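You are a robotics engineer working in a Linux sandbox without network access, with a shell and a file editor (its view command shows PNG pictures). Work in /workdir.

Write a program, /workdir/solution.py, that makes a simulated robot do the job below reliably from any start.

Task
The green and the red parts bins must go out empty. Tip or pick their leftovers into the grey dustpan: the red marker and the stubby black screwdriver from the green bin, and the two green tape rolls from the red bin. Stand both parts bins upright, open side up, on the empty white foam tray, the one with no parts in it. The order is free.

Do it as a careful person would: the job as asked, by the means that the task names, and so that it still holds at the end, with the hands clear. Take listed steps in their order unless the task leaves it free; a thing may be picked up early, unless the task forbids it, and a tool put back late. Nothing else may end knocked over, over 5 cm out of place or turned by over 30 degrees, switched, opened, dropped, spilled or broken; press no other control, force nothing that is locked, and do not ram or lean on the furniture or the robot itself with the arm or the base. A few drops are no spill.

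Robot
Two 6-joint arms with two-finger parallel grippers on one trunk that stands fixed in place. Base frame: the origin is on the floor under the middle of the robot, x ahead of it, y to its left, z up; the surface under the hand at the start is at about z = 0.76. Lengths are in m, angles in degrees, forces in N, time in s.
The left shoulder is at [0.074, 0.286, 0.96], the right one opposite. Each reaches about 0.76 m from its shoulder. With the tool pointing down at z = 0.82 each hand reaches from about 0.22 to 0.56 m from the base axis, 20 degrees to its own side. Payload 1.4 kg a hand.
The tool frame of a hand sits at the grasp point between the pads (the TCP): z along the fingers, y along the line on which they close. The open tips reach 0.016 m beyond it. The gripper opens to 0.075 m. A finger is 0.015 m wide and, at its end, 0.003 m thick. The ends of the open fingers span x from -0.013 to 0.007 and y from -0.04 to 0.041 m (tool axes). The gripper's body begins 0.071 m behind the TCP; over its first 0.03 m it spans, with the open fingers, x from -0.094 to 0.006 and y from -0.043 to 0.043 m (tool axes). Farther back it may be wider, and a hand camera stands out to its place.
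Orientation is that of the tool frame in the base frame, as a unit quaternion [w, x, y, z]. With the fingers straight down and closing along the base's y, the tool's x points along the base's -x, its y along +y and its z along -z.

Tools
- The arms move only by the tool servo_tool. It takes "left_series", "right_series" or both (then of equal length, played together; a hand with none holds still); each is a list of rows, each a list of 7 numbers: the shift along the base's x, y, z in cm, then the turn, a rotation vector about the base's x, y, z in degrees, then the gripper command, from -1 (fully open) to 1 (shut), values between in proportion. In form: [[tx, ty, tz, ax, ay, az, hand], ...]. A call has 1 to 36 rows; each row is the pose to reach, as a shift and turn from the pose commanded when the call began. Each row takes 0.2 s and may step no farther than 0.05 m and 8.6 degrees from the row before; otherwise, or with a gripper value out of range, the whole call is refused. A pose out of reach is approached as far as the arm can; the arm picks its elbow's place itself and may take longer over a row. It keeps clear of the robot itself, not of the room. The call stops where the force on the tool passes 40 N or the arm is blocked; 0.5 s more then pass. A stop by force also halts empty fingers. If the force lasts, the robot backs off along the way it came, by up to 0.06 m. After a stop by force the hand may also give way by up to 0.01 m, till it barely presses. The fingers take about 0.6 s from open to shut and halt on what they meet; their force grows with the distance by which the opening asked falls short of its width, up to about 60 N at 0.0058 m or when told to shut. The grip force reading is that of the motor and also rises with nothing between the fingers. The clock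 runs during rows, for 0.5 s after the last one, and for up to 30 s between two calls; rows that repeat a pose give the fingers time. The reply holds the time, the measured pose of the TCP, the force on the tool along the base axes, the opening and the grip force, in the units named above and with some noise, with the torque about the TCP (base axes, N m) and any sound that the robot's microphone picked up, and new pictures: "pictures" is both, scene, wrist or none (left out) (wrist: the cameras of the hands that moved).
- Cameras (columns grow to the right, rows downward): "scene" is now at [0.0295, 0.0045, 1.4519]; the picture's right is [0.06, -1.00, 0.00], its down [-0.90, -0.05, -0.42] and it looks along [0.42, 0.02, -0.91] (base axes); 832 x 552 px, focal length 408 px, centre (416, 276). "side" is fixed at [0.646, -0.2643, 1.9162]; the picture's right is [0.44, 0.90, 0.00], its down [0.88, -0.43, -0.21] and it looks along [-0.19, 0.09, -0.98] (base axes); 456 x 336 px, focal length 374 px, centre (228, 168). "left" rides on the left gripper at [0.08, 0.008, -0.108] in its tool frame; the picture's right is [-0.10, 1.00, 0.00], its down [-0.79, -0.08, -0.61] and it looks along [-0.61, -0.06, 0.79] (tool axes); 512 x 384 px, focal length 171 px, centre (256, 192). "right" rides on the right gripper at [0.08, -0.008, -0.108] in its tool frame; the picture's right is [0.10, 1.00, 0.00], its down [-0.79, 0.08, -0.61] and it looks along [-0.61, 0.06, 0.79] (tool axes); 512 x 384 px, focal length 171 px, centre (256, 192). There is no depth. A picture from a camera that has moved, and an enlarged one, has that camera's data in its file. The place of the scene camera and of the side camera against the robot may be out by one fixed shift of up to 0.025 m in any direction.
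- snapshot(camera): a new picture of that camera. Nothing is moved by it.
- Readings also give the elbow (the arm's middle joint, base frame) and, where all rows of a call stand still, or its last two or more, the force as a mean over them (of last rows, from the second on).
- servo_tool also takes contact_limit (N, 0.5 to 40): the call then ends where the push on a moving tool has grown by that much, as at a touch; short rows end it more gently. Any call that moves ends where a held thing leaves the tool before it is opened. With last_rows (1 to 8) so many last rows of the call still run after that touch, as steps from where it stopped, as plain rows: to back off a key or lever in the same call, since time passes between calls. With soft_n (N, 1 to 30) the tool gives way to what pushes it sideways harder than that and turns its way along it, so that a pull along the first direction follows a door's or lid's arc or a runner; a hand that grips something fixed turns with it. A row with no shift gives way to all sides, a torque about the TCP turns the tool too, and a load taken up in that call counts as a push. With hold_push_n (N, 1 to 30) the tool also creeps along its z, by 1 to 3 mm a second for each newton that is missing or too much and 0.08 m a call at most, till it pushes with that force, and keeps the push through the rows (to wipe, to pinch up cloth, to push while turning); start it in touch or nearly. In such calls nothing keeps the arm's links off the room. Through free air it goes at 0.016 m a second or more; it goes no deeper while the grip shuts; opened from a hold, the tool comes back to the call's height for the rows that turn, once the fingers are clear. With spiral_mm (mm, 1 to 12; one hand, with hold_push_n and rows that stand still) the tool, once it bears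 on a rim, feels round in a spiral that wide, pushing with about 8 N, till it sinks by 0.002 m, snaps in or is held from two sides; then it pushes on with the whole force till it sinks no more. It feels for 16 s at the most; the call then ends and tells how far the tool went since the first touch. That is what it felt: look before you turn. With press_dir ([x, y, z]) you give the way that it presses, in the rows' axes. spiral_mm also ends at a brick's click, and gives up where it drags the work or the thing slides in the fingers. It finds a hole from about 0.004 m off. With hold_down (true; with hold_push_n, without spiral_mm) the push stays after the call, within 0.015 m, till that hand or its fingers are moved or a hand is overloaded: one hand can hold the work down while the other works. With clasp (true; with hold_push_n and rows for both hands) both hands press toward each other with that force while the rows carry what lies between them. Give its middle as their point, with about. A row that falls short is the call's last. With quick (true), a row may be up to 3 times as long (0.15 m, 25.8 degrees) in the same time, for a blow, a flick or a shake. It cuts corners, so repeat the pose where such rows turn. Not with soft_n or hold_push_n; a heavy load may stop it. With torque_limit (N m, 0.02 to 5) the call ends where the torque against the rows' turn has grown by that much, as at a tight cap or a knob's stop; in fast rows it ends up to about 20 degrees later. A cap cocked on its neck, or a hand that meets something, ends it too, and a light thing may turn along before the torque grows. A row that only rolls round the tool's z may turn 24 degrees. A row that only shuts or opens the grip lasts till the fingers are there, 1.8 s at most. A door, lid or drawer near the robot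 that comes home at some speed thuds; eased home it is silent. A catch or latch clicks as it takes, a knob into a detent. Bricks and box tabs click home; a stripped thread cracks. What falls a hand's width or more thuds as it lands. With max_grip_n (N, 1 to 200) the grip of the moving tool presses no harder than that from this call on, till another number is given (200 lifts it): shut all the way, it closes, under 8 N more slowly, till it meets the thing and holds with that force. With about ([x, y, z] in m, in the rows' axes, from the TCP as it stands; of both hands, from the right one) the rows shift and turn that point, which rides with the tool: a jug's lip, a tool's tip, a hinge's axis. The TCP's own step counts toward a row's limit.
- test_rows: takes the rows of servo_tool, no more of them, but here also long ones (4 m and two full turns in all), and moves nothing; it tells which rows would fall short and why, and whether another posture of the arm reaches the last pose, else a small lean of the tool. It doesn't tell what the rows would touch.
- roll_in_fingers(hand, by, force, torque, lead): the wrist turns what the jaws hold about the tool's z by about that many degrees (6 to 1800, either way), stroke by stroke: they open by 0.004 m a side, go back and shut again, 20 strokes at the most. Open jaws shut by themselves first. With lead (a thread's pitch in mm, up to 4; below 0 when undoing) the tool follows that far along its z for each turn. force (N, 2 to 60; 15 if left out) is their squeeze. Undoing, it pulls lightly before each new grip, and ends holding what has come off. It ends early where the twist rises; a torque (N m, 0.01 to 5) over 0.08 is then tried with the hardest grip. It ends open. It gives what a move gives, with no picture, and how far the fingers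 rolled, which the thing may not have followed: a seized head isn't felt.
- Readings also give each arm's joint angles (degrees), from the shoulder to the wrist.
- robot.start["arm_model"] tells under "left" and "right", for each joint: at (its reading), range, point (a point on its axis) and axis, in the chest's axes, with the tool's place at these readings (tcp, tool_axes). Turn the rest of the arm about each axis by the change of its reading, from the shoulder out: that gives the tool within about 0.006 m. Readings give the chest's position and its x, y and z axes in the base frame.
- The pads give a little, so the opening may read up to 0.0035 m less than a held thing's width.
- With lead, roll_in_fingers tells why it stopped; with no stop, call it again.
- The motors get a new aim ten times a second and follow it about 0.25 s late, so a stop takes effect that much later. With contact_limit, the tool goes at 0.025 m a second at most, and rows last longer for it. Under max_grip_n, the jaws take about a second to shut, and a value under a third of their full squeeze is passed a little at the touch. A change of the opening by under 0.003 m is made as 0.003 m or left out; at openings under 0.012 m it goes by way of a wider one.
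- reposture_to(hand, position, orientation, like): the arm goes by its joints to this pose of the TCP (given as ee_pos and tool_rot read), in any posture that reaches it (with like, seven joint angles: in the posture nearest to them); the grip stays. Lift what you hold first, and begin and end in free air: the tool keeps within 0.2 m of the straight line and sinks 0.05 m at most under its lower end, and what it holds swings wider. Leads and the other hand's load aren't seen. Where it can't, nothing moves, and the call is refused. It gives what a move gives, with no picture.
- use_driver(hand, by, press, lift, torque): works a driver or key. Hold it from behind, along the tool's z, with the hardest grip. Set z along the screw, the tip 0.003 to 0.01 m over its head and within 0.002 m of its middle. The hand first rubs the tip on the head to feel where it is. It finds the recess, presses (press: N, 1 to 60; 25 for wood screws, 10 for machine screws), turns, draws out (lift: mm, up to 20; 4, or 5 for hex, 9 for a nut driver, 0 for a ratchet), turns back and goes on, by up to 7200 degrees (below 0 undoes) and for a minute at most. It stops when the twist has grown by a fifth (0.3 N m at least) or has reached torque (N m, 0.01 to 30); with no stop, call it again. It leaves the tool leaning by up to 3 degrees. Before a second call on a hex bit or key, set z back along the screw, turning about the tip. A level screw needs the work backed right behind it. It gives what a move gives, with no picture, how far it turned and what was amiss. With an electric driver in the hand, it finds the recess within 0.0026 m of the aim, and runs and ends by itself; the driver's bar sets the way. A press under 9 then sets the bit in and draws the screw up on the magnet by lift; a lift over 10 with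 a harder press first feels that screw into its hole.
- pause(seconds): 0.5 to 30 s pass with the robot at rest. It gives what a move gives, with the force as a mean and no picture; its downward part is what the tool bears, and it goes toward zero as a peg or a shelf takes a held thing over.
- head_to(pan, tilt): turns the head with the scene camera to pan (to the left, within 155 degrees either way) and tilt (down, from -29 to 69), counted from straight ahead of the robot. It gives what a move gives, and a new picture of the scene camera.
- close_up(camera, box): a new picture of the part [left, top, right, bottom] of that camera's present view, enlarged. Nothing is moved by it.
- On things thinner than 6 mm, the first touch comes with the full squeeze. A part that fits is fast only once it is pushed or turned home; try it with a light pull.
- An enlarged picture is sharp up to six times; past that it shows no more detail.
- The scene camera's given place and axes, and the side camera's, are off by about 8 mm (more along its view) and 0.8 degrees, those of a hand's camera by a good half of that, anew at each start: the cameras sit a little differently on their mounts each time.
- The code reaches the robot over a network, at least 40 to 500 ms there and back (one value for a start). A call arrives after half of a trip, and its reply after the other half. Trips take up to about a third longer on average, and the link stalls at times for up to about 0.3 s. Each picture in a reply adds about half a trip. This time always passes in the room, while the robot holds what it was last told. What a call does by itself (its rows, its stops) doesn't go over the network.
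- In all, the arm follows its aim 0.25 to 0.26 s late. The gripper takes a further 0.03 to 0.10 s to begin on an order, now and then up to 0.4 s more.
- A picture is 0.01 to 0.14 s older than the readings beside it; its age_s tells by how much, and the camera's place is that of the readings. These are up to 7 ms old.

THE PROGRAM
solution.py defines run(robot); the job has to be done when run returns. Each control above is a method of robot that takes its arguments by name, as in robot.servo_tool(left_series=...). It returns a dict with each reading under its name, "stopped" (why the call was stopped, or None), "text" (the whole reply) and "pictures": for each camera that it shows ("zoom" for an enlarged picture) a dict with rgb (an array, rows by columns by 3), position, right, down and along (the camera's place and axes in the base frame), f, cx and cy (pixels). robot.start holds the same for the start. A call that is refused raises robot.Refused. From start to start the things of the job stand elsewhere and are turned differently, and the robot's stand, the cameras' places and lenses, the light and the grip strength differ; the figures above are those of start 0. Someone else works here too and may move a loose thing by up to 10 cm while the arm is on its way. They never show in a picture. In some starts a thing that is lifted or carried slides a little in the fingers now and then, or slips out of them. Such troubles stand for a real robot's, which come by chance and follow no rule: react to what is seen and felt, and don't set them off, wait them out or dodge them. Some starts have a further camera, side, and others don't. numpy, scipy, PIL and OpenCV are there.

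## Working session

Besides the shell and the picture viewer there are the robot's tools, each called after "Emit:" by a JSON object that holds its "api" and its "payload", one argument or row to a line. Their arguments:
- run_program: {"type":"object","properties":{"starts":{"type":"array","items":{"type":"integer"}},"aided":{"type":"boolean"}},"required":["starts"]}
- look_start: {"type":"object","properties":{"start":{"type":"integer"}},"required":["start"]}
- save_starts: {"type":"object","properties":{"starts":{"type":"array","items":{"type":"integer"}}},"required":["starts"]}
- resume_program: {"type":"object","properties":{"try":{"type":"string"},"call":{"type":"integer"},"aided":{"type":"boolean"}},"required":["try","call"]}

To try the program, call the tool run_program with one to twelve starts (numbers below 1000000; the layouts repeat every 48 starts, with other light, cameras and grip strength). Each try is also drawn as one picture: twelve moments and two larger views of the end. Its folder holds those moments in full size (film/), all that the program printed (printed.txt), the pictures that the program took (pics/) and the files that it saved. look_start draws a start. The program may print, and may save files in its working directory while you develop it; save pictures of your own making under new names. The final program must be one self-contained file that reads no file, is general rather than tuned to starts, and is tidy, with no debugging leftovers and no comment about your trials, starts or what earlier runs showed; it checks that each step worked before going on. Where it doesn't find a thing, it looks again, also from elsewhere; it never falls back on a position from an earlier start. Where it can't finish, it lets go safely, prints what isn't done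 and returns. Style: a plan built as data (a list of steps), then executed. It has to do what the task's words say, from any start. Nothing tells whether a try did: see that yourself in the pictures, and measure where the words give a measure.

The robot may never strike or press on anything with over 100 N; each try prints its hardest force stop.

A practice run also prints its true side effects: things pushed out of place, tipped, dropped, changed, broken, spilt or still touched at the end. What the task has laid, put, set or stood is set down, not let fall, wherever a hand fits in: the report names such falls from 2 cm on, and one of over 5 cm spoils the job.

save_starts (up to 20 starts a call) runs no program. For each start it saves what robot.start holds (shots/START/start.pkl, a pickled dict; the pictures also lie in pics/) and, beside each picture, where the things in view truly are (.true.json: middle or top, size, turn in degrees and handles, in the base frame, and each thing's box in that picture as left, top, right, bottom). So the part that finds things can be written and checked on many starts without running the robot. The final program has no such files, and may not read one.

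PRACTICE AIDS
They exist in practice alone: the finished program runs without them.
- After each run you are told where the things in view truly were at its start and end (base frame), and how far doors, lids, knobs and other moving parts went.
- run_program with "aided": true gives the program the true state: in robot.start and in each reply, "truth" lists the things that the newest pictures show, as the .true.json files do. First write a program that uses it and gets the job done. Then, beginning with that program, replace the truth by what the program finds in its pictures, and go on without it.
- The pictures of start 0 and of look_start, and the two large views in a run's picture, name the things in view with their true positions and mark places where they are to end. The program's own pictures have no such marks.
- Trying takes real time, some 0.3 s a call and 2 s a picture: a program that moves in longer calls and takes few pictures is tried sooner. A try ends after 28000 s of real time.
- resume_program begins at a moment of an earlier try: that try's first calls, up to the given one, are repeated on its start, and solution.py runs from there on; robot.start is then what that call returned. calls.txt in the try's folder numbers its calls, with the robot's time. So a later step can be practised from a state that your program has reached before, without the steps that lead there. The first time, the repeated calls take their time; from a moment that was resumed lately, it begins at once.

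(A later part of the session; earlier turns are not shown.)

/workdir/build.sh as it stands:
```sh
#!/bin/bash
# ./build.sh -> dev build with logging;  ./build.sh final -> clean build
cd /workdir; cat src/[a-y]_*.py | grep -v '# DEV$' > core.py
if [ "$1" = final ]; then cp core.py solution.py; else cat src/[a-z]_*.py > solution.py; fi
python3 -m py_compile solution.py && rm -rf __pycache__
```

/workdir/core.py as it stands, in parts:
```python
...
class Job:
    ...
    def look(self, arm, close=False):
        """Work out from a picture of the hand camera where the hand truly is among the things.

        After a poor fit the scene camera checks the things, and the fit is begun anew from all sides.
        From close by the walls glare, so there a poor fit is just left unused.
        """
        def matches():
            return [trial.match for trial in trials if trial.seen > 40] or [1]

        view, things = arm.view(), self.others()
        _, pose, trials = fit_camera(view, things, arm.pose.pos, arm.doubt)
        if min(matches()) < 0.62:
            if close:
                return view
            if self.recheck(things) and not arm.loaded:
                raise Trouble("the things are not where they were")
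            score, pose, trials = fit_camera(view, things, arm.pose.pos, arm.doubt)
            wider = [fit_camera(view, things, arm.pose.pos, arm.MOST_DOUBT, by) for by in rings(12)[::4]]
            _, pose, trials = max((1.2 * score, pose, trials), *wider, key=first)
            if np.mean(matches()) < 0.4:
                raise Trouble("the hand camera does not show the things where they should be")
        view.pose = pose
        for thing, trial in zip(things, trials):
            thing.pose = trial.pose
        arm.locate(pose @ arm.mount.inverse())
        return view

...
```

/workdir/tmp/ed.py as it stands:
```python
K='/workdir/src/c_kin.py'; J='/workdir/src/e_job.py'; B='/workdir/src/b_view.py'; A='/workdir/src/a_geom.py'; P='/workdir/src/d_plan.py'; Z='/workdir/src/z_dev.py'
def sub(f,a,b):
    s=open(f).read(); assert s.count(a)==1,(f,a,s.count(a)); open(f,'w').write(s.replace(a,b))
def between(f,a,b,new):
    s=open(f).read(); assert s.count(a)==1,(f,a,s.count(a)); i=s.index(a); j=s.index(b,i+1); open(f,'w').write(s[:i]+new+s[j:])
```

Emit:
{"api": "run_program", "payload": {
  "starts": [193,195,197,199,201,203,205,207,209,211,213,215]
}}

```text
start 193: the program ran to its end; ended at 601 s after 290 calls; force stops 0; side effects: none; picture: runs/030_start193/film.png
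truly, at the start (base frame, m): stubby screwdriver middle [0.543, -0.1, 0.78], turned 91.0 degrees; dustpan middle [0.482, 0.312, 0.792], turned 0.0 degrees; marker pen middle [0.458, -0.102, 0.773], turned -179.0 degrees; insulating tape middle [0.46, 0.07, 0.773], turned -90.0 degrees; insulating tape middle [0.56, 0.07, 0.773], turned -90.0 degrees; green parts bin middle [0.478, -0.101, 0.822], turned 91.0 degrees; side base tray top [0.56, -0.42, 0.78], turned -90.0 degrees; red reject bin middle [0.51, 0.07, 0.822], turned -90.0 degrees; side base tray middle [0.56, -0.42, 0.774], turned -90.0 degrees
truly, at the end (base frame, m): stubby screwdriver middle [0.556, 0.3, 0.78], turned 44.0 degrees; dustpan middle [0.483, 0.312, 0.792], turned 0.0 degrees; marker pen middle [0.535, 0.242, 0.773], turned 167.0 degrees; insulating tape middle [0.503, 0.343, 0.773], turned 1.0 degrees; insulating tape middle [0.558, 0.39, 0.774], turned 0.0 degrees; green parts bin middle [0.553, -0.321, 0.842], turned 89.0 degrees; side base tray top [0.56, -0.42, 0.779], turned -90.0 degrees; red reject bin middle [0.555, -0.51, 0.842], turned -90.0 degrees; side base tray middle [0.56, -0.42, 0.774], turned -90.0 degrees
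truly, parts that move: tester's power switch turns from -12 (shut) to 12 (open) degrees: -12 at the start, -12 to -12 on the way, -12 at the end; green test button slides from 0 (shut) to 3 (open) mm: -0 at the start, -0 to -0 on the way, -0 at the end; bench scale tare button slides from 0 (shut) to 2 (open) mm: -0 at the start, -0 to -0 on the way, -0 at the end; screwdriver bit turns from 0 (shut) to 360 (open) degrees: -0 at the start, -0 to -0 on the way, -0 at the end; screwdriver trigger turns from 0 (shut) to 5 (open) degrees: -0 at the start, -0 to -0 on the way, -0 at the end
[16] Trouble: the fingers missed the tape
[40] Trouble: the hand camera does not show the things where they should be
[290] All done.
[290] END pics 79 cpu 45

start 195: the program ran to its end; ended at 401 s after 193 calls; force stops 0; side effects: none; picture: runs/030_start195/film.png
truly, at the start (base frame, m): stubby screwdriver middle [0.445, -0.12, 0.78], turned -90.0 degrees; dustpan middle [0.482, 0.312, 0.792], turned 0.0 degrees; marker pen middle [0.53, -0.12, 0.773], turned 0.0 degrees; insulating tape middle [0.542, 0.096, 0.773], turned 89.0 degrees; insulating tape middle [0.442, 0.097, 0.773], turned 89.0 degrees; green parts bin middle [0.51, -0.12, 0.822], turned -90.0 degrees; side base tray top [0.56, -0.42, 0.78], turned -90.0 degrees; red reject bin middle [0.492, 0.097, 0.822], turned 89.0 degrees; side base tray middle [0.56, -0.42, 0.774], turned -90.0 degrees
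truly, at the end (base frame, m): stubby screwdriver middle [0.551, 0.283, 0.78], turned -16.0 degrees; dustpan middle [0.483, 0.312, 0.792], turned 0.0 degrees; marker pen middle [0.535, 0.236, 0.772], turned -14.0 degrees; insulating tape middle [0.558, 0.387, 0.774], turned -176.0 degrees; insulating tape middle [0.494, 0.346, 0.773], turned 84.0 degrees; green parts bin middle [0.557, -0.334, 0.842], turned -91.0 degrees; side base tray top [0.56, -0.42, 0.779], turned -90.0 degrees; red reject bin middle [0.527, -0.503, 0.842], turned 91.0 degrees; side base tray middle [0.56, -0.42, 0.774], turned -90.0 degrees
truly, parts that move: tester's power switch turns from -12 (shut) to 12 (open) degrees: -12 at the start, -12 to -12 on the way, -12 at the end; green test button slides from 0 (shut) to 3 (open) mm: -0 at the start, -0 to -0 on the way, -0 at the end; bench scale tare button slides from 0 (shut) to 2 (open) mm: -0 at the start, -0 to -0 on the way, -0 at the end; screwdriver bit turns from 0 (shut) to 360 (open) degrees: -0 at the start, -0 to -0 on the way, -0 at the end; screwdriver trigger turns from 0 (shut) to 5 (open) degrees: -0 at the start, -0 to -0 on the way, -0 at the end
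[193] All done.
[193] END pics 52 cpu 23

start 197: the program ran to its end; ended at 505 s after 233 calls; force stops 0; side effects: none; picture: runs/030_start197/film.png
truly, at the start (base frame, m): stubby screwdriver middle [0.505, -0.158, 0.78], turned 82.0 degrees; dustpan middle [0.432, 0.262, 0.792], turned 0.0 degrees; marker pen middle [0.421, -0.146, 0.773], turned 172.0 degrees; insulating tape middle [0.466, 0.043, 0.773], turned -94.0 degrees; insulating tape middle [0.566, 0.036, 0.773], turned -94.0 degrees; green parts bin middle [0.441, -0.149, 0.822], turned 82.0 degrees; side base tray top [0.51, -0.47, 0.78], turned -90.0 degrees; red reject bin middle [0.516, 0.04, 0.822], turned -94.0 degrees; side base tray middle [0.51, -0.47, 0.774], turned -90.0 degrees
truly, at the end (base frame, m): stubby screwdriver middle [0.503, 0.228, 0.78], turned -17.0 degrees; dustpan middle [0.432, 0.262, 0.792], turned 0.0 degrees; marker pen middle [0.478, 0.186, 0.773], turned -179.0 degrees; insulating tape middle [0.51, 0.337, 0.774], turned -178.0 degrees; insulating tape middle [0.453, 0.289, 0.773], turned -94.0 degrees; green parts bin middle [0.511, -0.389, 0.842], turned 90.0 degrees; side base tray top [0.51, -0.47, 0.779], turned -90.0 degrees; red reject bin middle [0.475, -0.561, 0.842], turned -90.0 degrees; side base tray middle [0.51, -0.47, 0.774], turned -90.0 degrees; tester's power switch middle [0.68, 0.55, 0.81], turned to -12.0 degrees (shut -12.0, open 12.0); green test button middle [0.68, 0.59, 0.812], slid to -0.0 (shut 0.0, open 0.003)
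truly, parts that move: tester's power switch turns from -12 (shut) to 12 (open) degrees: -12 at the start, -12 to -12 on the way, -12 at the end; green test button slides from 0 (shut) to 3 (open) mm: -0 at the start, -0 to -0 on the way, -0 at the end; bench scale tare button slides from 0 (shut) to 2 (open) mm: -0 at the start, -0 to -0 on the way, -0 at the end; screwdriver bit turns from 0 (shut) to 360 (open) degrees: -0 at the start, -0 to -0 on the way, -0 at the end; screwdriver trigger turns from 0 (shut) to 5 (open) degrees: -0 at the start, -0 to -0 on the way, -0 at the end
[233] All done.
[233] END pics 59 cpu 30

start 199: the program ran to its end; ended at 424 s after 196 calls; force stops 0; side effects: none; picture: runs/030_start199/film.png
truly, at the start (base frame, m): stubby screwdriver middle [0.398, -0.113, 0.78], turned -95.0 degrees; dustpan middle [0.432, 0.312, 0.792], turned 0.0 degrees; marker pen middle [0.483, -0.12, 0.773], turned -5.0 degrees; insulating tape middle [0.41, 0.07, 0.773], turned -90.0 degrees; insulating tape middle [0.51, 0.07, 0.773], turned -90.0 degrees; green parts bin middle [0.463, -0.118, 0.822], turned -95.0 degrees; side base tray top [0.51, -0.42, 0.78], turned -90.0 degrees; red reject bin middle [0.46, 0.07, 0.822], turned -90.0 degrees; side base tray middle [0.51, -0.42, 0.774], turned -90.0 degrees
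truly, at the end (base frame, m): stubby screwdriver middle [0.504, 0.275, 0.78], turned -27.0 degrees; dustpan middle [0.433, 0.312, 0.792], turned 0.0 degrees; marker pen middle [0.487, 0.232, 0.772], turned -15.0 degrees; insulating tape middle [0.508, 0.388, 0.774], turned -179.0 degrees; insulating tape middle [0.454, 0.343, 0.773], turned -90.0 degrees; green parts bin middle [0.481, -0.339, 0.842], turned -89.0 degrees; side base tray top [0.51, -0.42, 0.779], turned -90.0 degrees; red reject bin middle [0.479, -0.511, 0.842], turned -89.0 degrees; side base tray middle [0.51, -0.42, 0.774], turned -90.0 degrees; tester's power switch middle [0.68, 0.6, 0.81], turned to -12.0 degrees (shut -12.0, open 12.0)
truly, parts that move: tester's power switch turns from -12 (shut) to 12 (open) degrees: -12 at the start, -12 to -12 on the way, -12 at the end; green test button slides from 0 (shut) to 3 (open) mm: -0 at the start, -0 to -0 on the way, -0 at the end; screwdriver trigger turns from 0 (shut) to 5 (open) degrees: -0 at the start, -0 to -0 on the way, -0 at the end; screwdriver bit turns from 0 (shut) to 360 (open) degrees: -0 at the start, -0 to -0 on the way, -0 at the end
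[196] All done.
[196] END pics 56 cpu 26

start 201: the program ran to its end; ended at 384 s after 196 calls; force stops 0; side effects: none; picture: runs/030_start201/film.png
truly, at the start (base frame, m): stubby screwdriver middle [0.495, -0.18, 0.78], turned 85.0 degrees; dustpan middle [0.382, 0.262, 0.792], turned 0.0 degrees; marker pen middle [0.41, -0.172, 0.773], turned 175.0 degrees; insulating tape middle [0.478, 0.025, 0.773], turned 82.0 degrees; insulating tape middle [0.378, 0.039, 0.773], turned 82.0 degrees; green parts bin middle [0.43, -0.174, 0.822], turned 85.0 degrees; side base tray top [0.46, -0.47, 0.78], turned -90.0 degrees; red reject bin middle [0.428, 0.032, 0.822], turned 82.0 degrees; side base tray middle [0.46, -0.47, 0.774], turned -90.0 degrees; screwdriver trigger middle [0.68, -0.415, 0.797], turned to -0.0 degrees (shut 0.0, open 5.0); power supply plug middle [0.68, 0.402, 0.805], turned -90.0 degrees; electric screwdriver middle [0.68, -0.407, 0.776], turned -90.0 degrees
truly, at the end (base frame, m): stubby screwdriver middle [0.404, 0.228, 0.78], turned -7.0 degrees; dustpan middle [0.382, 0.262, 0.792], turned 0.0 degrees; marker pen middle [0.428, 0.185, 0.773], turned -180.0 degrees; insulating tape middle [0.459, 0.335, 0.774], turned -176.0 degrees; insulating tape middle [0.396, 0.293, 0.773], turned 89.0 degrees; green parts bin middle [0.455, -0.38, 0.842], turned 90.0 degrees; side base tray top [0.46, -0.47, 0.779], turned -90.0 degrees; red reject bin middle [0.449, -0.552, 0.842], turned 91.0 degrees; side base tray middle [0.46, -0.47, 0.774], turned -90.0 degrees; tester's power switch middle [0.63, 0.55, 0.81], turned to -12.0 degrees (shut -12.0, open 12.0); green test button middle [0.63, 0.59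, 0.812], slid to -0.0 (shut 0.0, open 0.003); power supply plug middle [0.68, 0.402, 0.805], turned -90.0 degrees; speaker tester middle [0.65, 0.61, 0.79], turned -90.0 degrees
truly, parts that move: screwdriver trigger turns from 0 (shut) to 5 (open) degrees: -0 at the start, -0 to -0 on the way, -0 at the end; tester's power switch turns from -12 (shut) to 12 (open) degrees: -12 at the start, -12 to -12 on the way, -12 at the end; green test button slides from 0 (shut) to 3 (open) mm: -0 at the start, -0 to -0 on the way, -0 at the end; bench scale tare button slides from 0 (shut) to 2 (open) mm: -0 at the start, -0 to -0 on the way, -0 at the end; screwdriver bit turns from 0 (shut) to 360 (open) degrees: -0 at the start, -0 to -0 on the way, -0 at the end
[196] All done.
[196] END pics 56 cpu 25

start 203: the program ran to its end; ended at 389 s after 201 calls; force stops 0; side effects: none; picture: runs/030_start203/film.png
truly, at the start (base frame, m): stubby screwdriver middle [0.345, -0.12, 0.78], turned -90.0 degrees; dustpan middle [0.382, 0.312, 0.792], turned 0.0 degrees; marker pen middle [0.43, -0.12, 0.773], turned 0.0 degrees; insulating tape middle [0.369, 0.089, 0.773], turned -104.0 degrees; insulating tape middle [0.466, 0.065, 0.773], turned -104.0 degrees; green parts bin middle [0.41, -0.12, 0.822], turned -90.0 degrees; side base tray top [0.46, -0.42, 0.78], turned -90.0 degrees; red reject bin middle [0.417, 0.077, 0.822], turned -104.0 degrees; side base tray middle [0.46, -0.42, 0.774], turned -90.0 degrees; screwdriver trigger middle [0.68, -0.365, 0.797], turned to -0.0 degrees (shut 0.0, open 5.0)
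truly, at the end (base frame, m): stubby screwdriver middle [0.418, 0.283, 0.78], turned 1.0 degrees; dustpan middle [0.382, 0.312, 0.792], turned 0.0 degrees; marker pen middle [0.433, 0.236, 0.772], turned 3.0 degrees; insulating tape middle [0.459, 0.388, 0.774], turned 2.0 degrees; insulating tape middle [0.401, 0.344, 0.773], turned -90.0 degrees; green parts bin middle [0.436, -0.338, 0.842], turned -89.0 degrees; side base tray top [0.46, -0.42, 0.779], turned -90.0 degrees; red reject bin middle [0.422, -0.501, 0.842], turned -89.0 degrees; side base tray middle [0.46, -0.42, 0.774], turned -90.0 degrees; tester's power switch middle [0.63, 0.6, 0.81], turned to -12.0 degrees (shut -12.0, open 12.0); green test button middle [0.63, 0.64, 0.812], slid to -0.0 (shut 0.0, open 0.003); power supply plug middle [0.68, 0.452, 0.805], turned -90.0 degrees; speaker tester middle [0.65, 0.66, 0.79], turned -90.0 degrees
truly, parts that move: screwdriver trigger turns from 0 (shut) to 5 (open) degrees: -0 at the start, -0 to -0 on the way, -0 at the end; tester's power switch turns from -12 (shut) to 12 (open) degrees: -12 at the start, -12 to -12 on the way, -12 at the end; green test button slides from 0 (shut) to 3 (open) mm: -0 at the start, -0 to -0 on the way, -0 at the end; bench scale tare button slides from 0 (shut) to 2 (open) mm: -0 at the start, -0 to -0 on the way, -0 at the end; screwdriver bit turns from 0 (shut) to 360 (open) degrees: -0 at the start, -0 to -0 on the way, -0 at the end
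[201] All done.
[201] END pics 56 cpu 25

start 205: the program ran to its end; ended at 517 s after 222 calls; force stops 0; side effects: none; picture: runs/030_start205/film.png
truly, at the start (base frame, m): stubby screwdriver middle [0.395, -0.07, 0.78], turned -90.0 degrees; dustpan middle [0.433, 0.362, 0.792], turned 0.0 degrees; marker pen middle [0.48, -0.07, 0.773], turned 0.0 degrees; insulating tape middle [0.579, 0.124, 0.773], turned 101.0 degrees; insulating tape middle [0.481, 0.106, 0.773], turned 101.0 degrees; green parts bin middle [0.46, -0.07, 0.822], turned -90.0 degrees; side base tray top [0.51, -0.37, 0.78], turned -90.0 degrees; red reject bin middle [0.53, 0.115, 0.822], turned 101.0 degrees; side base tray middle [0.51, -0.37, 0.774], turned -90.0 degrees
truly, at the end (base frame, m): stubby screwdriver middle [0.466, 0.335, 0.78], turned 5.0 degrees; dustpan middle [0.432, 0.362, 0.792], turned 0.0 degrees; marker pen middle [0.486, 0.291, 0.773], turned -1.0 degrees; insulating tape middle [0.506, 0.434, 0.774], turned -179.0 degrees; insulating tape middle [0.445, 0.399, 0.773], turned 89.0 degrees; green parts bin middle [0.484, -0.283, 0.842], turned -89.0 degrees; side base tray top [0.51, -0.37, 0.779], turned -90.0 degrees; red reject bin middle [0.502, -0.454, 0.842], turned 88.0 degrees; side base tray middle [0.51, -0.37, 0.774], turned -90.0 degrees
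truly, parts that move: tester's power switch turns from -12 (shut) to 12 (open) degrees: -12 at the start, -12 to -12 on the way, -12 at the end; green test button slides from 0 (shut) to 3 (open) mm: -0 at the start, -0 to -0 on the way, -0 at the end; bench scale tare button slides from 0 (shut) to 2 (open) mm: -0 at the start, -0 to -0 on the way, -0 at the end; screwdriver bit turns from 0 (shut) to 360 (open) degrees: -0 at the start, -0 to -0 on the way, -0 at the end; screwdriver trigger turns from 0 (shut) to 5 (open) degrees: -0 at the start, -0 to -0 on the way, -0 at the end
[222] All done.
[222] END pics 61 cpu 30

start 207: the program ran to its end; ended at 466 s after 219 calls; force stops 0; side effects: none; picture: runs/030_start207/film.png
truly, at the start (base frame, m): stubby screwdriver middle [0.395, -0.07, 0.78], turned -90.0 degrees; dustpan middle [0.433, 0.362, 0.792], turned 0.0 degrees; marker pen middle [0.48, -0.07, 0.773], turned 0.0 degrees; insulating tape middle [0.589, 0.117, 0.773], turned 92.0 degrees; insulating tape middle [0.489, 0.115, 0.773], turned 92.0 degrees; green parts bin middle [0.46, -0.07, 0.822], turned -90.0 degrees; side base tray top [0.51, -0.37, 0.78], turned -90.0 degrees; red reject bin middle [0.539, 0.116, 0.822], turned 92.0 degrees; side base tray middle [0.51, -0.37, 0.774], turned -90.0 degrees
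truly, at the end (base frame, m): stubby screwdriver middle [0.497, 0.337, 0.78], turned -2.0 degrees; dustpan middle [0.433, 0.362, 0.792], turned 0.0 degrees; marker pen middle [0.493, 0.291, 0.773], turned -1.0 degrees; insulating tape middle [0.511, 0.437, 0.774], turned -180.0 degrees; insulating tape middle [0.447, 0.399, 0.773], turned 90.0 degrees; green parts bin middle [0.508, -0.281, 0.842], turned -90.0 degrees; side base tray top [0.51, -0.37, 0.779], turned -90.0 degrees; red reject bin middle [0.474, -0.449, 0.842], turned 88.0 degrees; side base tray middle [0.51, -0.37, 0.774], turned -90.0 degrees
truly, parts that move: tester's power switch turns from -12 (shut) to 12 (open) degrees: -12 at the start, -12 to -12 on the way, -12 at the end; green test button slides from 0 (shut) to 3 (open) mm: -0 at the start, -0 to -0 on the way, -0 at the end; bench scale tare button slides from 0 (shut) to 2 (open) mm: -0 at the start, -0 to -0 on the way, -0 at the end; screwdriver bit turns from 0 (shut) to 360 (open) degrees: -0 at the start, -0 to -0 on the way, -0 at the end; screwdriver trigger turns from 0 (shut) to 5 (open) degrees: -0 at the start, -0 to -0 on the way, -0 at the end
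[219] All done.
[219] END pics 61 cpu 29

start 209: the program ran to its end; ended at 502 s after 211 calls; force stops 0; side effects: none; picture: runs/030_start209/film.png
truly, at the start (base frame, m): stubby screwdriver middle [0.395, -0.12, 0.78], turned -90.0 degrees; dustpan middle [0.432, 0.312, 0.792], turned 0.0 degrees; marker pen middle [0.48, -0.12, 0.773], turned 0.0 degrees; insulating tape middle [0.477, 0.063, 0.773], turned 78.0 degrees; insulating tape middle [0.379, 0.083, 0.773], turned 78.0 degrees; green parts bin middle [0.46, -0.12, 0.822], turned -90.0 degrees; side base tray top [0.51, -0.42, 0.78], turned -90.0 degrees; red reject bin middle [0.428, 0.073, 0.822], turned 78.0 degrees; side base tray middle [0.51, -0.42, 0.774], turned -90.0 degrees
truly, at the end (base frame, m): stubby screwdriver middle [0.495, 0.286, 0.78], turned 0.0 degrees; dustpan middle [0.433, 0.312, 0.792], turned 0.0 degrees; marker pen middle [0.486, 0.238, 0.772], turned -15.0 degrees; insulating tape middle [0.509, 0.388, 0.774], turned 180.0 degrees; insulating tape middle [0.447, 0.349, 0.773], turned 89.0 degrees; green parts bin middle [0.486, -0.338, 0.842], turned -90.0 degrees; side base tray top [0.51, -0.42, 0.779], turned -90.0 degrees; red reject bin middle [0.473, -0.499, 0.842], turned 91.0 degrees; side base tray middle [0.51, -0.42, 0.774], turned -90.0 degrees; tester's power switch middle [0.68, 0.6, 0.81], turned to -12.0 degrees (shut -12.0, open 12.0); green test button middle [0.68, 0.64, 0.812], slid to -0.0 (shut 0.0, open 0.003)
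truly, parts that move: tester's power switch turns from -12 (shut) to 12 (open) degrees: -12 at the start, -12 to -12 on the way, -12 at the end; green test button slides from 0 (shut) to 3 (open) mm: -0 at the start, -0 to -0 on the way, -0 at the end; bench scale tare button slides from 0 (shut) to 2 (open) mm: -0 at the start, -0 to -0 on the way, -0 at the end; screwdriver bit turns from 0 (shut) to 360 (open) degrees: -0 at the start, -0 to -0 on the way, -0 at the end; screwdriver trigger turns from 0 (shut) to 5 (open) degrees: -0 at the start, -0 to -0 on the way, -0 at the end
[211] All done.
[211] END pics 59 cpu 28

start 211: the program ran to its end; ended at 431 s after 184 calls; force stops 0; side effects: none; picture: runs/030_start211/film.png
truly, at the start (base frame, m): stubby screwdriver middle [0.345, -0.07, 0.78], turned -90.0 degrees; dustpan middle [0.383, 0.362, 0.792], turned 0.0 degrees; marker pen middle [0.43, -0.07, 0.773], turned 0.0 degrees; insulating tape middle [0.34, 0.123, 0.773], turned -80.0 degrees; insulating tape middle [0.438, 0.141, 0.773], turned -80.0 degrees; green parts bin middle [0.41, -0.07, 0.822], turned -90.0 degrees; side base tray top [0.46, -0.37, 0.78], turned -90.0 degrees; red reject bin middle [0.389, 0.132, 0.822], turned -80.0 degrees; side base tray middle [0.46, -0.37, 0.774], turned -90.0 degrees
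truly, at the end (base frame, m): stubby screwdriver middle [0.42, 0.331, 0.78], turned 0.0 degrees; dustpan middle [0.383, 0.362, 0.792], turned 0.0 degrees; marker pen middle [0.437, 0.289, 0.773], turned 0.0 degrees; insulating tape middle [0.462, 0.431, 0.774], turned 0.0 degrees; insulating tape middle [0.41, 0.394, 0.773], turned -94.0 degrees; green parts bin middle [0.438, -0.288, 0.842], turned -89.0 degrees; side base tray top [0.46, -0.37, 0.779], turned -90.0 degrees; red reject bin middle [0.431, -0.457, 0.842], turned -90.0 degrees; side base tray middle [0.46, -0.37, 0.774], turned -90.0 degrees; tester's power switch middle [0.63, 0.65, 0.81], turned to -12.0 degrees (shut -12.0, open 12.0); power supply plug middle [0.68, 0.502, 0.805], turned -90.0 degrees; green test button middle [0.63, 0.69, 0.812], slid to -0.0 (shut 0.0, open 0.003); finished base middle [0.643, -0.643, 0.833], turned 179.0 degrees; finished base middle [0.644, -0.665, 0.833], turned 179.0 degrees
truly, parts that move: tester's power switch turns from -12 (shut) to 12 (open) degrees: -12 at the start, -12 to -12 on the way, -12 at the end; green test button slides from 0 (shut) to 3 (open) mm: -0 at the start, -0 to -0 on the way, -0 at the end; bench scale tare button slides from 0 (shut) to 2 (open) mm: -0 at the start, -0 to -0 on the way, -0 at the end; screwdriver bit turns from 0 (shut) to 360 (open) degrees: -0 at the start, -0 to -0 on the way, -0 at the end; screwdriver trigger turns from 0 (shut) to 5 (open) degrees: -0 at the start, -0 to -0 on the way, -0 at the end
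[116] Trouble: the fingers missed the screwdriver
[184] All done.
[184] END pics 52 cpu 23

start 213: the program ran to its end; ended at 417 s after 187 calls; force stops 0; side effects: none; picture: runs/030_start213/film.png
truly, at the start (base frame, m): stubby screwdriver middle [0.345, -0.07, 0.78], turned -90.0 degrees; dustpan middle [0.382, 0.363, 0.792], turned 0.0 degrees; marker pen middle [0.43, -0.07, 0.773], turned 0.0 degrees; insulating tape middle [0.429, 0.102, 0.773], turned 84.0 degrees; insulating tape middle [0.329, 0.112, 0.773], turned 84.0 degrees; green parts bin middle [0.41, -0.07, 0.822], turned -90.0 degrees; side base tray top [0.46, -0.37, 0.78], turned -90.0 degrees; red reject bin middle [0.379, 0.107, 0.822], turned 84.0 degrees; side base tray middle [0.46, -0.37, 0.774], turned -90.0 degrees
truly, at the end (base frame, m): stubby screwdriver middle [0.418, 0.332, 0.78], turned 3.0 degrees; dustpan middle [0.382, 0.363, 0.792], turned 0.0 degrees; marker pen middle [0.443, 0.29, 0.773], turned -1.0 degrees; insulating tape middle [0.458, 0.439, 0.774], turned -179.0 degrees; insulating tape middle [0.395, 0.404, 0.773], turned 90.0 degrees; green parts bin middle [0.429, -0.283, 0.842], turned -89.0 degrees; side base tray top [0.46, -0.37, 0.779], turned -90.0 degrees; red reject bin middle [0.429, -0.452, 0.842], turned 89.0 degrees; side base tray middle [0.46, -0.37, 0.774], turned -90.0 degrees; tester's power switch middle [0.63, 0.65, 0.81], turned to -12.0 degrees (shut -12.0, open 12.0); power supply plug middle [0.68, 0.502, 0.805], turned -90.0 degrees; green test button middle [0.63, 0.69, 0.812], slid to -0.0 (shut 0.0, open 0.003); finished base middle [0.643, -0.643, 0.833], turned 179.0 degrees; finished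 base middle [0.644, -0.665, 0.833], turned 179.0 degrees
truly, parts that move: tester's power switch turns from -12 (shut) to 12 (open) degrees: -12 at the start, -12 to -12 on the way, -12 at the end; green test button slides from 0 (shut) to 3 (open) mm: -0 at the start, -0 to -0 on the way, -0 at the end; bench scale tare button slides from 0 (shut) to 2 (open) mm: -0 at the start, -0 to -0 on the way, -0 at the end; screwdriver bit turns from 0 (shut) to 360 (open) degrees: -0 at the start, -0 to -0 on the way, -0 at the end; screwdriver trigger turns from 0 (shut) to 5 (open) degrees: -0 at the start, -0 to -0 on the way, -0 at the end
[187] All done.
[187] END pics 55 cpu 25

start 215: the program ran to its end; ended at 594 s after 302 calls; force stops 0; side effects: none; picture: runs/030_start215/film.png
truly, at the start (base frame, m): stubby screwdriver middle [0.445, -0.17, 0.78], turned -90.0 degrees; dustpan middle [0.482, 0.262, 0.792], turned 0.0 degrees; marker pen middle [0.53, -0.17, 0.773], turned 0.0 degrees; insulating tape middle [0.497, 0.004, 0.773], turned -82.0 degrees; insulating tape middle [0.595, 0.018, 0.773], turned -82.0 degrees; green parts bin middle [0.51, -0.17, 0.822], turned -90.0 degrees; side base tray top [0.56, -0.47, 0.78], turned -90.0 degrees; red reject bin middle [0.546, 0.011, 0.822], turned -82.0 degrees; side base tray middle [0.56, -0.47, 0.774], turned -90.0 degrees
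truly, at the end (base frame, m): stubby screwdriver middle [0.541, 0.242, 0.78], turned 51.0 degrees; dustpan middle [0.482, 0.262, 0.792], turned 0.0 degrees; marker pen middle [0.532, 0.178, 0.773], turned -15.0 degrees; insulating tape middle [0.559, 0.336, 0.774], turned -14.0 degrees; insulating tape middle [0.504, 0.287, 0.773], turned -90.0 degrees; green parts bin middle [0.561, -0.385, 0.842], turned -90.0 degrees; side base tray top [0.56, -0.47, 0.779], turned -90.0 degrees; red reject bin middle [0.531, -0.557, 0.842], turned -90.0 degrees; side base tray middle [0.56, -0.47, 0.774], turned -90.0 degrees
truly, parts that move: tester's power switch turns from -12 (shut) to 12 (open) degrees: -12 at the start, -12 to -12 on the way, -12 at the end; green test button slides from 0 (shut) to 3 (open) mm: -0 at the start, -0 to -0 on the way, -0 at the end; bench scale tare button slides from 0 (shut) to 2 (open) mm: -0 at the start, -0 to -0 on the way, -0 at the end; screwdriver bit turns from 0 (shut) to 360 (open) degrees: -0 at the start, -0 to -0 on the way, -0 at the end; screwdriver trigger turns from 0 (shut) to 5 (open) degrees: -0 at the start, -0 to -0 on the way, -0 at the end
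[178] Trouble: the left arm stopped: stopped in row 9 (left hand): the held thing left the tool; the commanded pose is now th
[302] All done.
[302] END pics 76 cpu 47
```

```bash
cd /workdir; sed -n 1,75p runs/030_start193/dev.txt | cut -c1-200; echo; grep "wider" runs/030_*/dev.txt
```

```text
   search tray 0.89
   search red bin 0.83
   search green bin 0.8
   search dustpan 0.96
   camera 0 [np.float64(0.96), np.float64(0.9), np.float64(0.85), np.float64(0.96)] [-0.001   0.0003  0.0161]
   camera 90 [np.float64(0.65), np.float64(0.84), np.float64(0.65), np.float64(0.89)] [-0.0013 -0.0059 -0.0046]
   camera 0 [np.float64(0.96), np.float64(0.9), np.float64(0.85), np.float64(0.96)] [-0.0002  0.0001  0.016 ]
   camera 90 [np.float64(0.65), np.float64(0.84), np.float64(0.65), np.float64(0.89)] [-0.0005 -0.0062 -0.0044]
  [3] survey tra 0.96/114 red 0.90/86 gre 0.85/87 dus 0.96/111 | tra 0.558,-0.430,-0 red 0.507,0.059,-180 gre 0.477,-0.112,2 dus 0.477,0.300,0 edge 0.368
  [4]   red/ta -0.050,-0.000,0 s0.98 | red/ta 0.050,-0.001,0 s0.98 | gre/sc 0.062,0.002,96 s0.86 |
Next: a tape roll into the dustpan
  [6] look tra 0.00/18 red 0.98/121 gre 0.89/79 dus 0.87/80 d [-1.  -3.9 -1.6] [0.8 1.6 0.2]
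  [6]   red/ta 0.050,-0.001,0 s0.96 | red/ta -0.048,-0.001,0 s0.83 |
   pick tape 1.0 0.075 0
   settle [ 0.0022 -0.0008  0.0058] 0.7
   lower None [0.0004 0.001  0.0021] [1.6, -1.2, 1.4]
  [12] look red 0.95/249 gre 0.68/46 dus 1.00/35 d [-2.7 -1.6 -0.4] [ 0.5 -0.4  0.1]
   close [0.0068] 0.88
   settle [ 0.0008 -0.0007  0.0012] 0.3
   lower None [ 0.0006 -0.0007  0.0002] [-1.8, 0.2, 2.1]
   width 0.0
Trouble: the fingers missed the tape
  [19] survey tra 0.96/114 red 0.88/90 gre 0.85/86 dus 0.94/112 | tra 0.558,-0.430,-0 red 0.507,0.059,-180 gre 0.477,-0.112,2 dus 0.477,0.299,0 edge 0.368
  [20]   red/ta -0.054,-0.000,0 s0.94 | red/ta 0.006,-0.006,0 s0.94 | gre/sc 0.062,0.002,95 s0.85 |
Next: a tape roll into the dustpan
  [23] look tra 0.00/5 red 0.99/107 gre 0.93/46 dus 0.84/32 d [ 3.2 -3.8 -2.7] [0.3 0.4 0.7]
  [23]   red/ta -0.058,-0.000,0 s0.93 | red/ta 0.001,-0.006,0 s0.87 |
   pick tape 1.1 0.075 0
   settle [ 0.0007 -0.0001  0.0012] 0.3
   lower None [ 0.0013 -0.0018  0.009 ] [-0.3, 0.2, 2.7]
   lower None [-0.0009  0.0017 -0.0011] [-3.9, 1.9, 0.6]
  [29] look red 0.94/62 d [-0.  -1.1  2.8] [ 0.2 -1.4 -0.7]
   close [] 0.0
   settle [-0.0001 -0.0004 -0.0007] 0.3
   lower None [-0.0006  0.0006  0.0002] [0.6, -0.2, 2.7]
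   width 0.0613
   drop tape 1.4 [0.08  0.075 0.003] -90.00000000000001
  [37] look dus 0.97/80 d [-2.5 -3.1 -1.2] [-2.7  1.8 -0.3]
  [39] look dus 0.38/104 d [-0.2 -2.2  0.1] [-0.   0.1 -0.3]
   recheck tray 0.91 0.001 0
   recheck red bin 0.87 0.001 0
   recheck green bin 0.85 0.003 0
   recheck dustpan 0.91 0.001 0
   wider 40 [3, 42, 45, 44, 40, 30]
  [40] look dus 0.38/104 d [-0.2 -2.2  0.1] [-0.   0.1 -0.3]
Trouble: the hand camera does not show the things where they should be
   lower None [0.0011 0.0001 0.0018] [0.0, -1.2, 0.6]
  [47] survey tra 0.96/114 red 0.88/89 gre 0.85/86 dus 0.93/111 | tra 0.558,-0.430,-0 red 0.507,0.059,-180 gre 0.477,-0.112,2 dus 0.477,0.299,0 edge 0.368
  [48]   dus/ta 0.078,0.077,0 s0.93 | red/ta 0.011,-0.008,0 s0.98 | gre/ma -0.007,-0.000,178 s0.68 | gre/sc 0.062,0.002,95 s0.85 |
Next: the other tape roll into the dustpan
  [51] look red 0.93/176 d [ 0.4 -4.1 -0.6] [0.9 0.  1. ]
  [51]   red/ta 0.011,-0.007,0 s0.92 |
   pick tape 2.4 0.075 0
   settle [-0.0014  0.0011 -0.0062] 0.7
   lower None [ 0.0018 -0.0013  0.0065] [0.5, -0.3, 1.4]
   lower None [-0.0003  0.0002 -0.002 ] [-2.0, 0.9, 1.2]
  [58] look red 0.80/182 dus 0.84/50 d [-1.6 -0.5 -0. ] [ 0.3 -1.2 -0.3]
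   close [] 0.0
   settle [ 0.0006 -0.0002  0.0003] 0.4
   lower None [ 0.0009  0.0005 -0.0001] [-3.9, 0.0, 2.1]
   width 0.061
   drop tape 2.2 [0.02  0.03  0.003] -90.00000000000001
  [65] look red 0.97/93 gre 0.00/9 dus 0.87/155 d [-1.6 -3.5 -1.7] [-2.4  1.2 -0.4]
  [67] look red 0.99/59 dus 0.84/190 d [-0.8  0.5  2.3] [ 0.1 -0.1  0.1]
   settle [-0.0005 -0.0001 -0.0008] 0.5
   lower None [0.002  0.0007 0.0016] [-0.9, -0.1, 2.1]
  [73] survey tra 0.96/114 red 0.87/91 gre 0.85/86 dus 0.93/112 | tra 0.558,-0.430,-0 red 0.507,0.059,-180 gre 0.477,-0.112,2 dus 0.477,0.300,0 edge 0.368
  [74]   dus/ta 0.078,0.077,0 s0.93 | dus/ta 0.023,0.031,0 s0.89 | gre/sc 0.062,0.002,96 s0.86 | old:gre/ma -0.007,-0.000,178 s0.68 |
Next: the red bin onto the tray
   carry red bin 0.1 left [ 0.    -0.073  0.095] 0.03 [0.11 0.08 0.  ] -180 tilt 18
  [76] look tra 0.00/8 red 0.96/101 gre 0.99/33 dus 0.78/89 d [ 3.5 -3.7 -1.8] [-1.   0.6 -0.6]
   settle [0.0008 0.0008 0.0033] 0.3
  [81] look tra 0.00/4 red 0.92/131 gre 0.95/32 dus 0.82/114 d [-3.  -4.1  0.1] [ 0.5 -0.8  0.3]
   settle [0.0006 0.0001 0.0001] 0.1
   lower None [-0.0014  0.0001 -0.0009] [0.1, -1.0, 1.5]

runs/030_start193/dev.txt:   wider 40 [3, 42, 45, 44, 40, 30]
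```

```bash
cd /workdir/tmp; cat cl.py | head -20; python3 cl.py 030_start193:37 030_start193:39 024_start118:39 024_start118:41
```

```text
from ev import *
import re
ims=[]
for a in sys.argv[1:]:
    run,what=a.split(':'); D=load(run); L=open(glob.glob(f'/workdir/runs/{run}')[0]+'/dev.txt').read().split('\n')
    if what.isdigit(): call=int(what)
    else:
        k=[i for i,l in enumerate(L) if l.startswith('   pick '+what)][-1]; k=[i for i in range(k,len(L)) if L[i].startswith('   close')][0]; call=int(re.search(r'\[(\d+)\]',L[k-1]).group(1))
    v=[v for v in D['views'] if v['call']==call][0]; V,T,x=view_of(D,v); im=draw(V,list(T.values()))
    if v['hand'] in('zoom','scene'): im=cv2.resize(im,(512,340)); im=np.vstack([im,np.zeros((44,512,3),'uint8')])
    cv2.putText(im,f'{run} {call}',(5,376),0,.6,(255,255,255),2); ims.append(im)
save(grid(ims,3))
```

View /workdir/tmp/a.png

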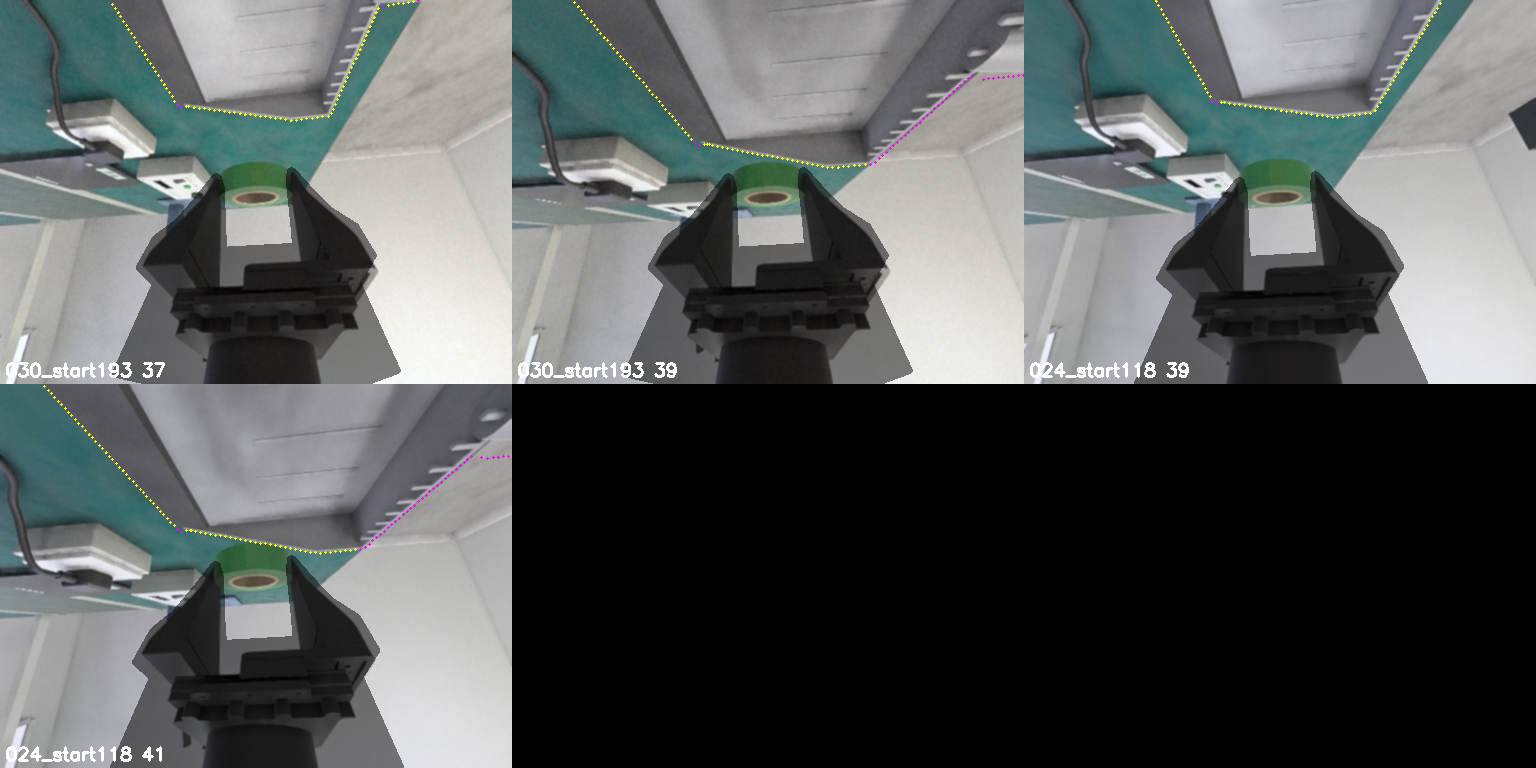

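```bash
cd /workdir/tmp; cat > e4.py <<'EOF'
from ed import *
sub(J,'max((1.2 * score, pose, trials), *wider, key=first)','max((score + 30, pose, trials), *wider, key=first)')
EOF
python3 e4.py; cd ..; ./build.sh; sed -n '/    def look/,/def watch/p' core.py; grep -n "Trouble\|Next\|pick\|drop" runs/030_start215/dev.txt | cut -c1-150 | sed -n 8,50p
```

```text
    def look(self, arm, close=False):
        """Work out from a picture of the hand camera where the hand truly is among the things.

        After a poor fit the scene camera checks the things, and the fit is begun anew from all sides.
        From close by the walls glare, so there a poor fit is just left unused.
        """
        def matches():
            return [trial.match for trial in trials if trial.seen > 40] or [1]

        view, things = arm.view(), self.others()
        _, pose, trials = fit_camera(view, things, arm.pose.pos, arm.doubt)
        if min(matches()) < 0.62:
            if close:
                return view
            if self.recheck(things) and not arm.loaded:
                raise Trouble("the things are not where they were")
            score, pose, trials = fit_camera(view, things, arm.pose.pos, arm.doubt)
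            wider = [fit_camera(view, things, arm.pose.pos, arm.MOST_DOUBT, by) for by in rings(12)[::4]]
            _, pose, trials = max((score + 30, pose, trials), *wider, key=first)
            if np.mean(matches()) < 0.4:
                raise Trouble("the hand camera does not show the things where they should be")
        view.pose = pose
        for thing, trial in zip(things, trials):
            thing.pose = trial.pose
        arm.locate(pose @ arm.mount.inverse())
        return view

    def watch(self, arm, parts_bin, taken, lifted):
60:   drop tape 2.8 [0.02  0.025 0.003] 180.0
67:Next: the red bin onto the tray
88:Next: the marker into the dustpan
103:Next: the marker into the dustpan
106:   pick marker 0.6 0.046 0
114:   drop marker 2.8 [ 0.05  -0.085  0.003] -15.000000000000002
121:Next: the screwdriver into the dustpan
124:   pick screwdriver 1.5 0.05 0
135:Trouble: the left arm stopped: stopped in row 9 (left hand): the held thing left the tool; the commanded pose is now the measured one
138:Next: the screwdriver into the dustpan
152:Next: the screwdriver into the dustpan
168:Next: the screwdriver into the dustpan
171:   pick screwdriver 3.7 0.05 0
175:   pick screwdriver 3.6 0.05 0
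183:   drop screwdriver 4.2 [ 0.07  -0.015  0.003] 45.00000000000001
190:Next: the green bin onto the tray
```

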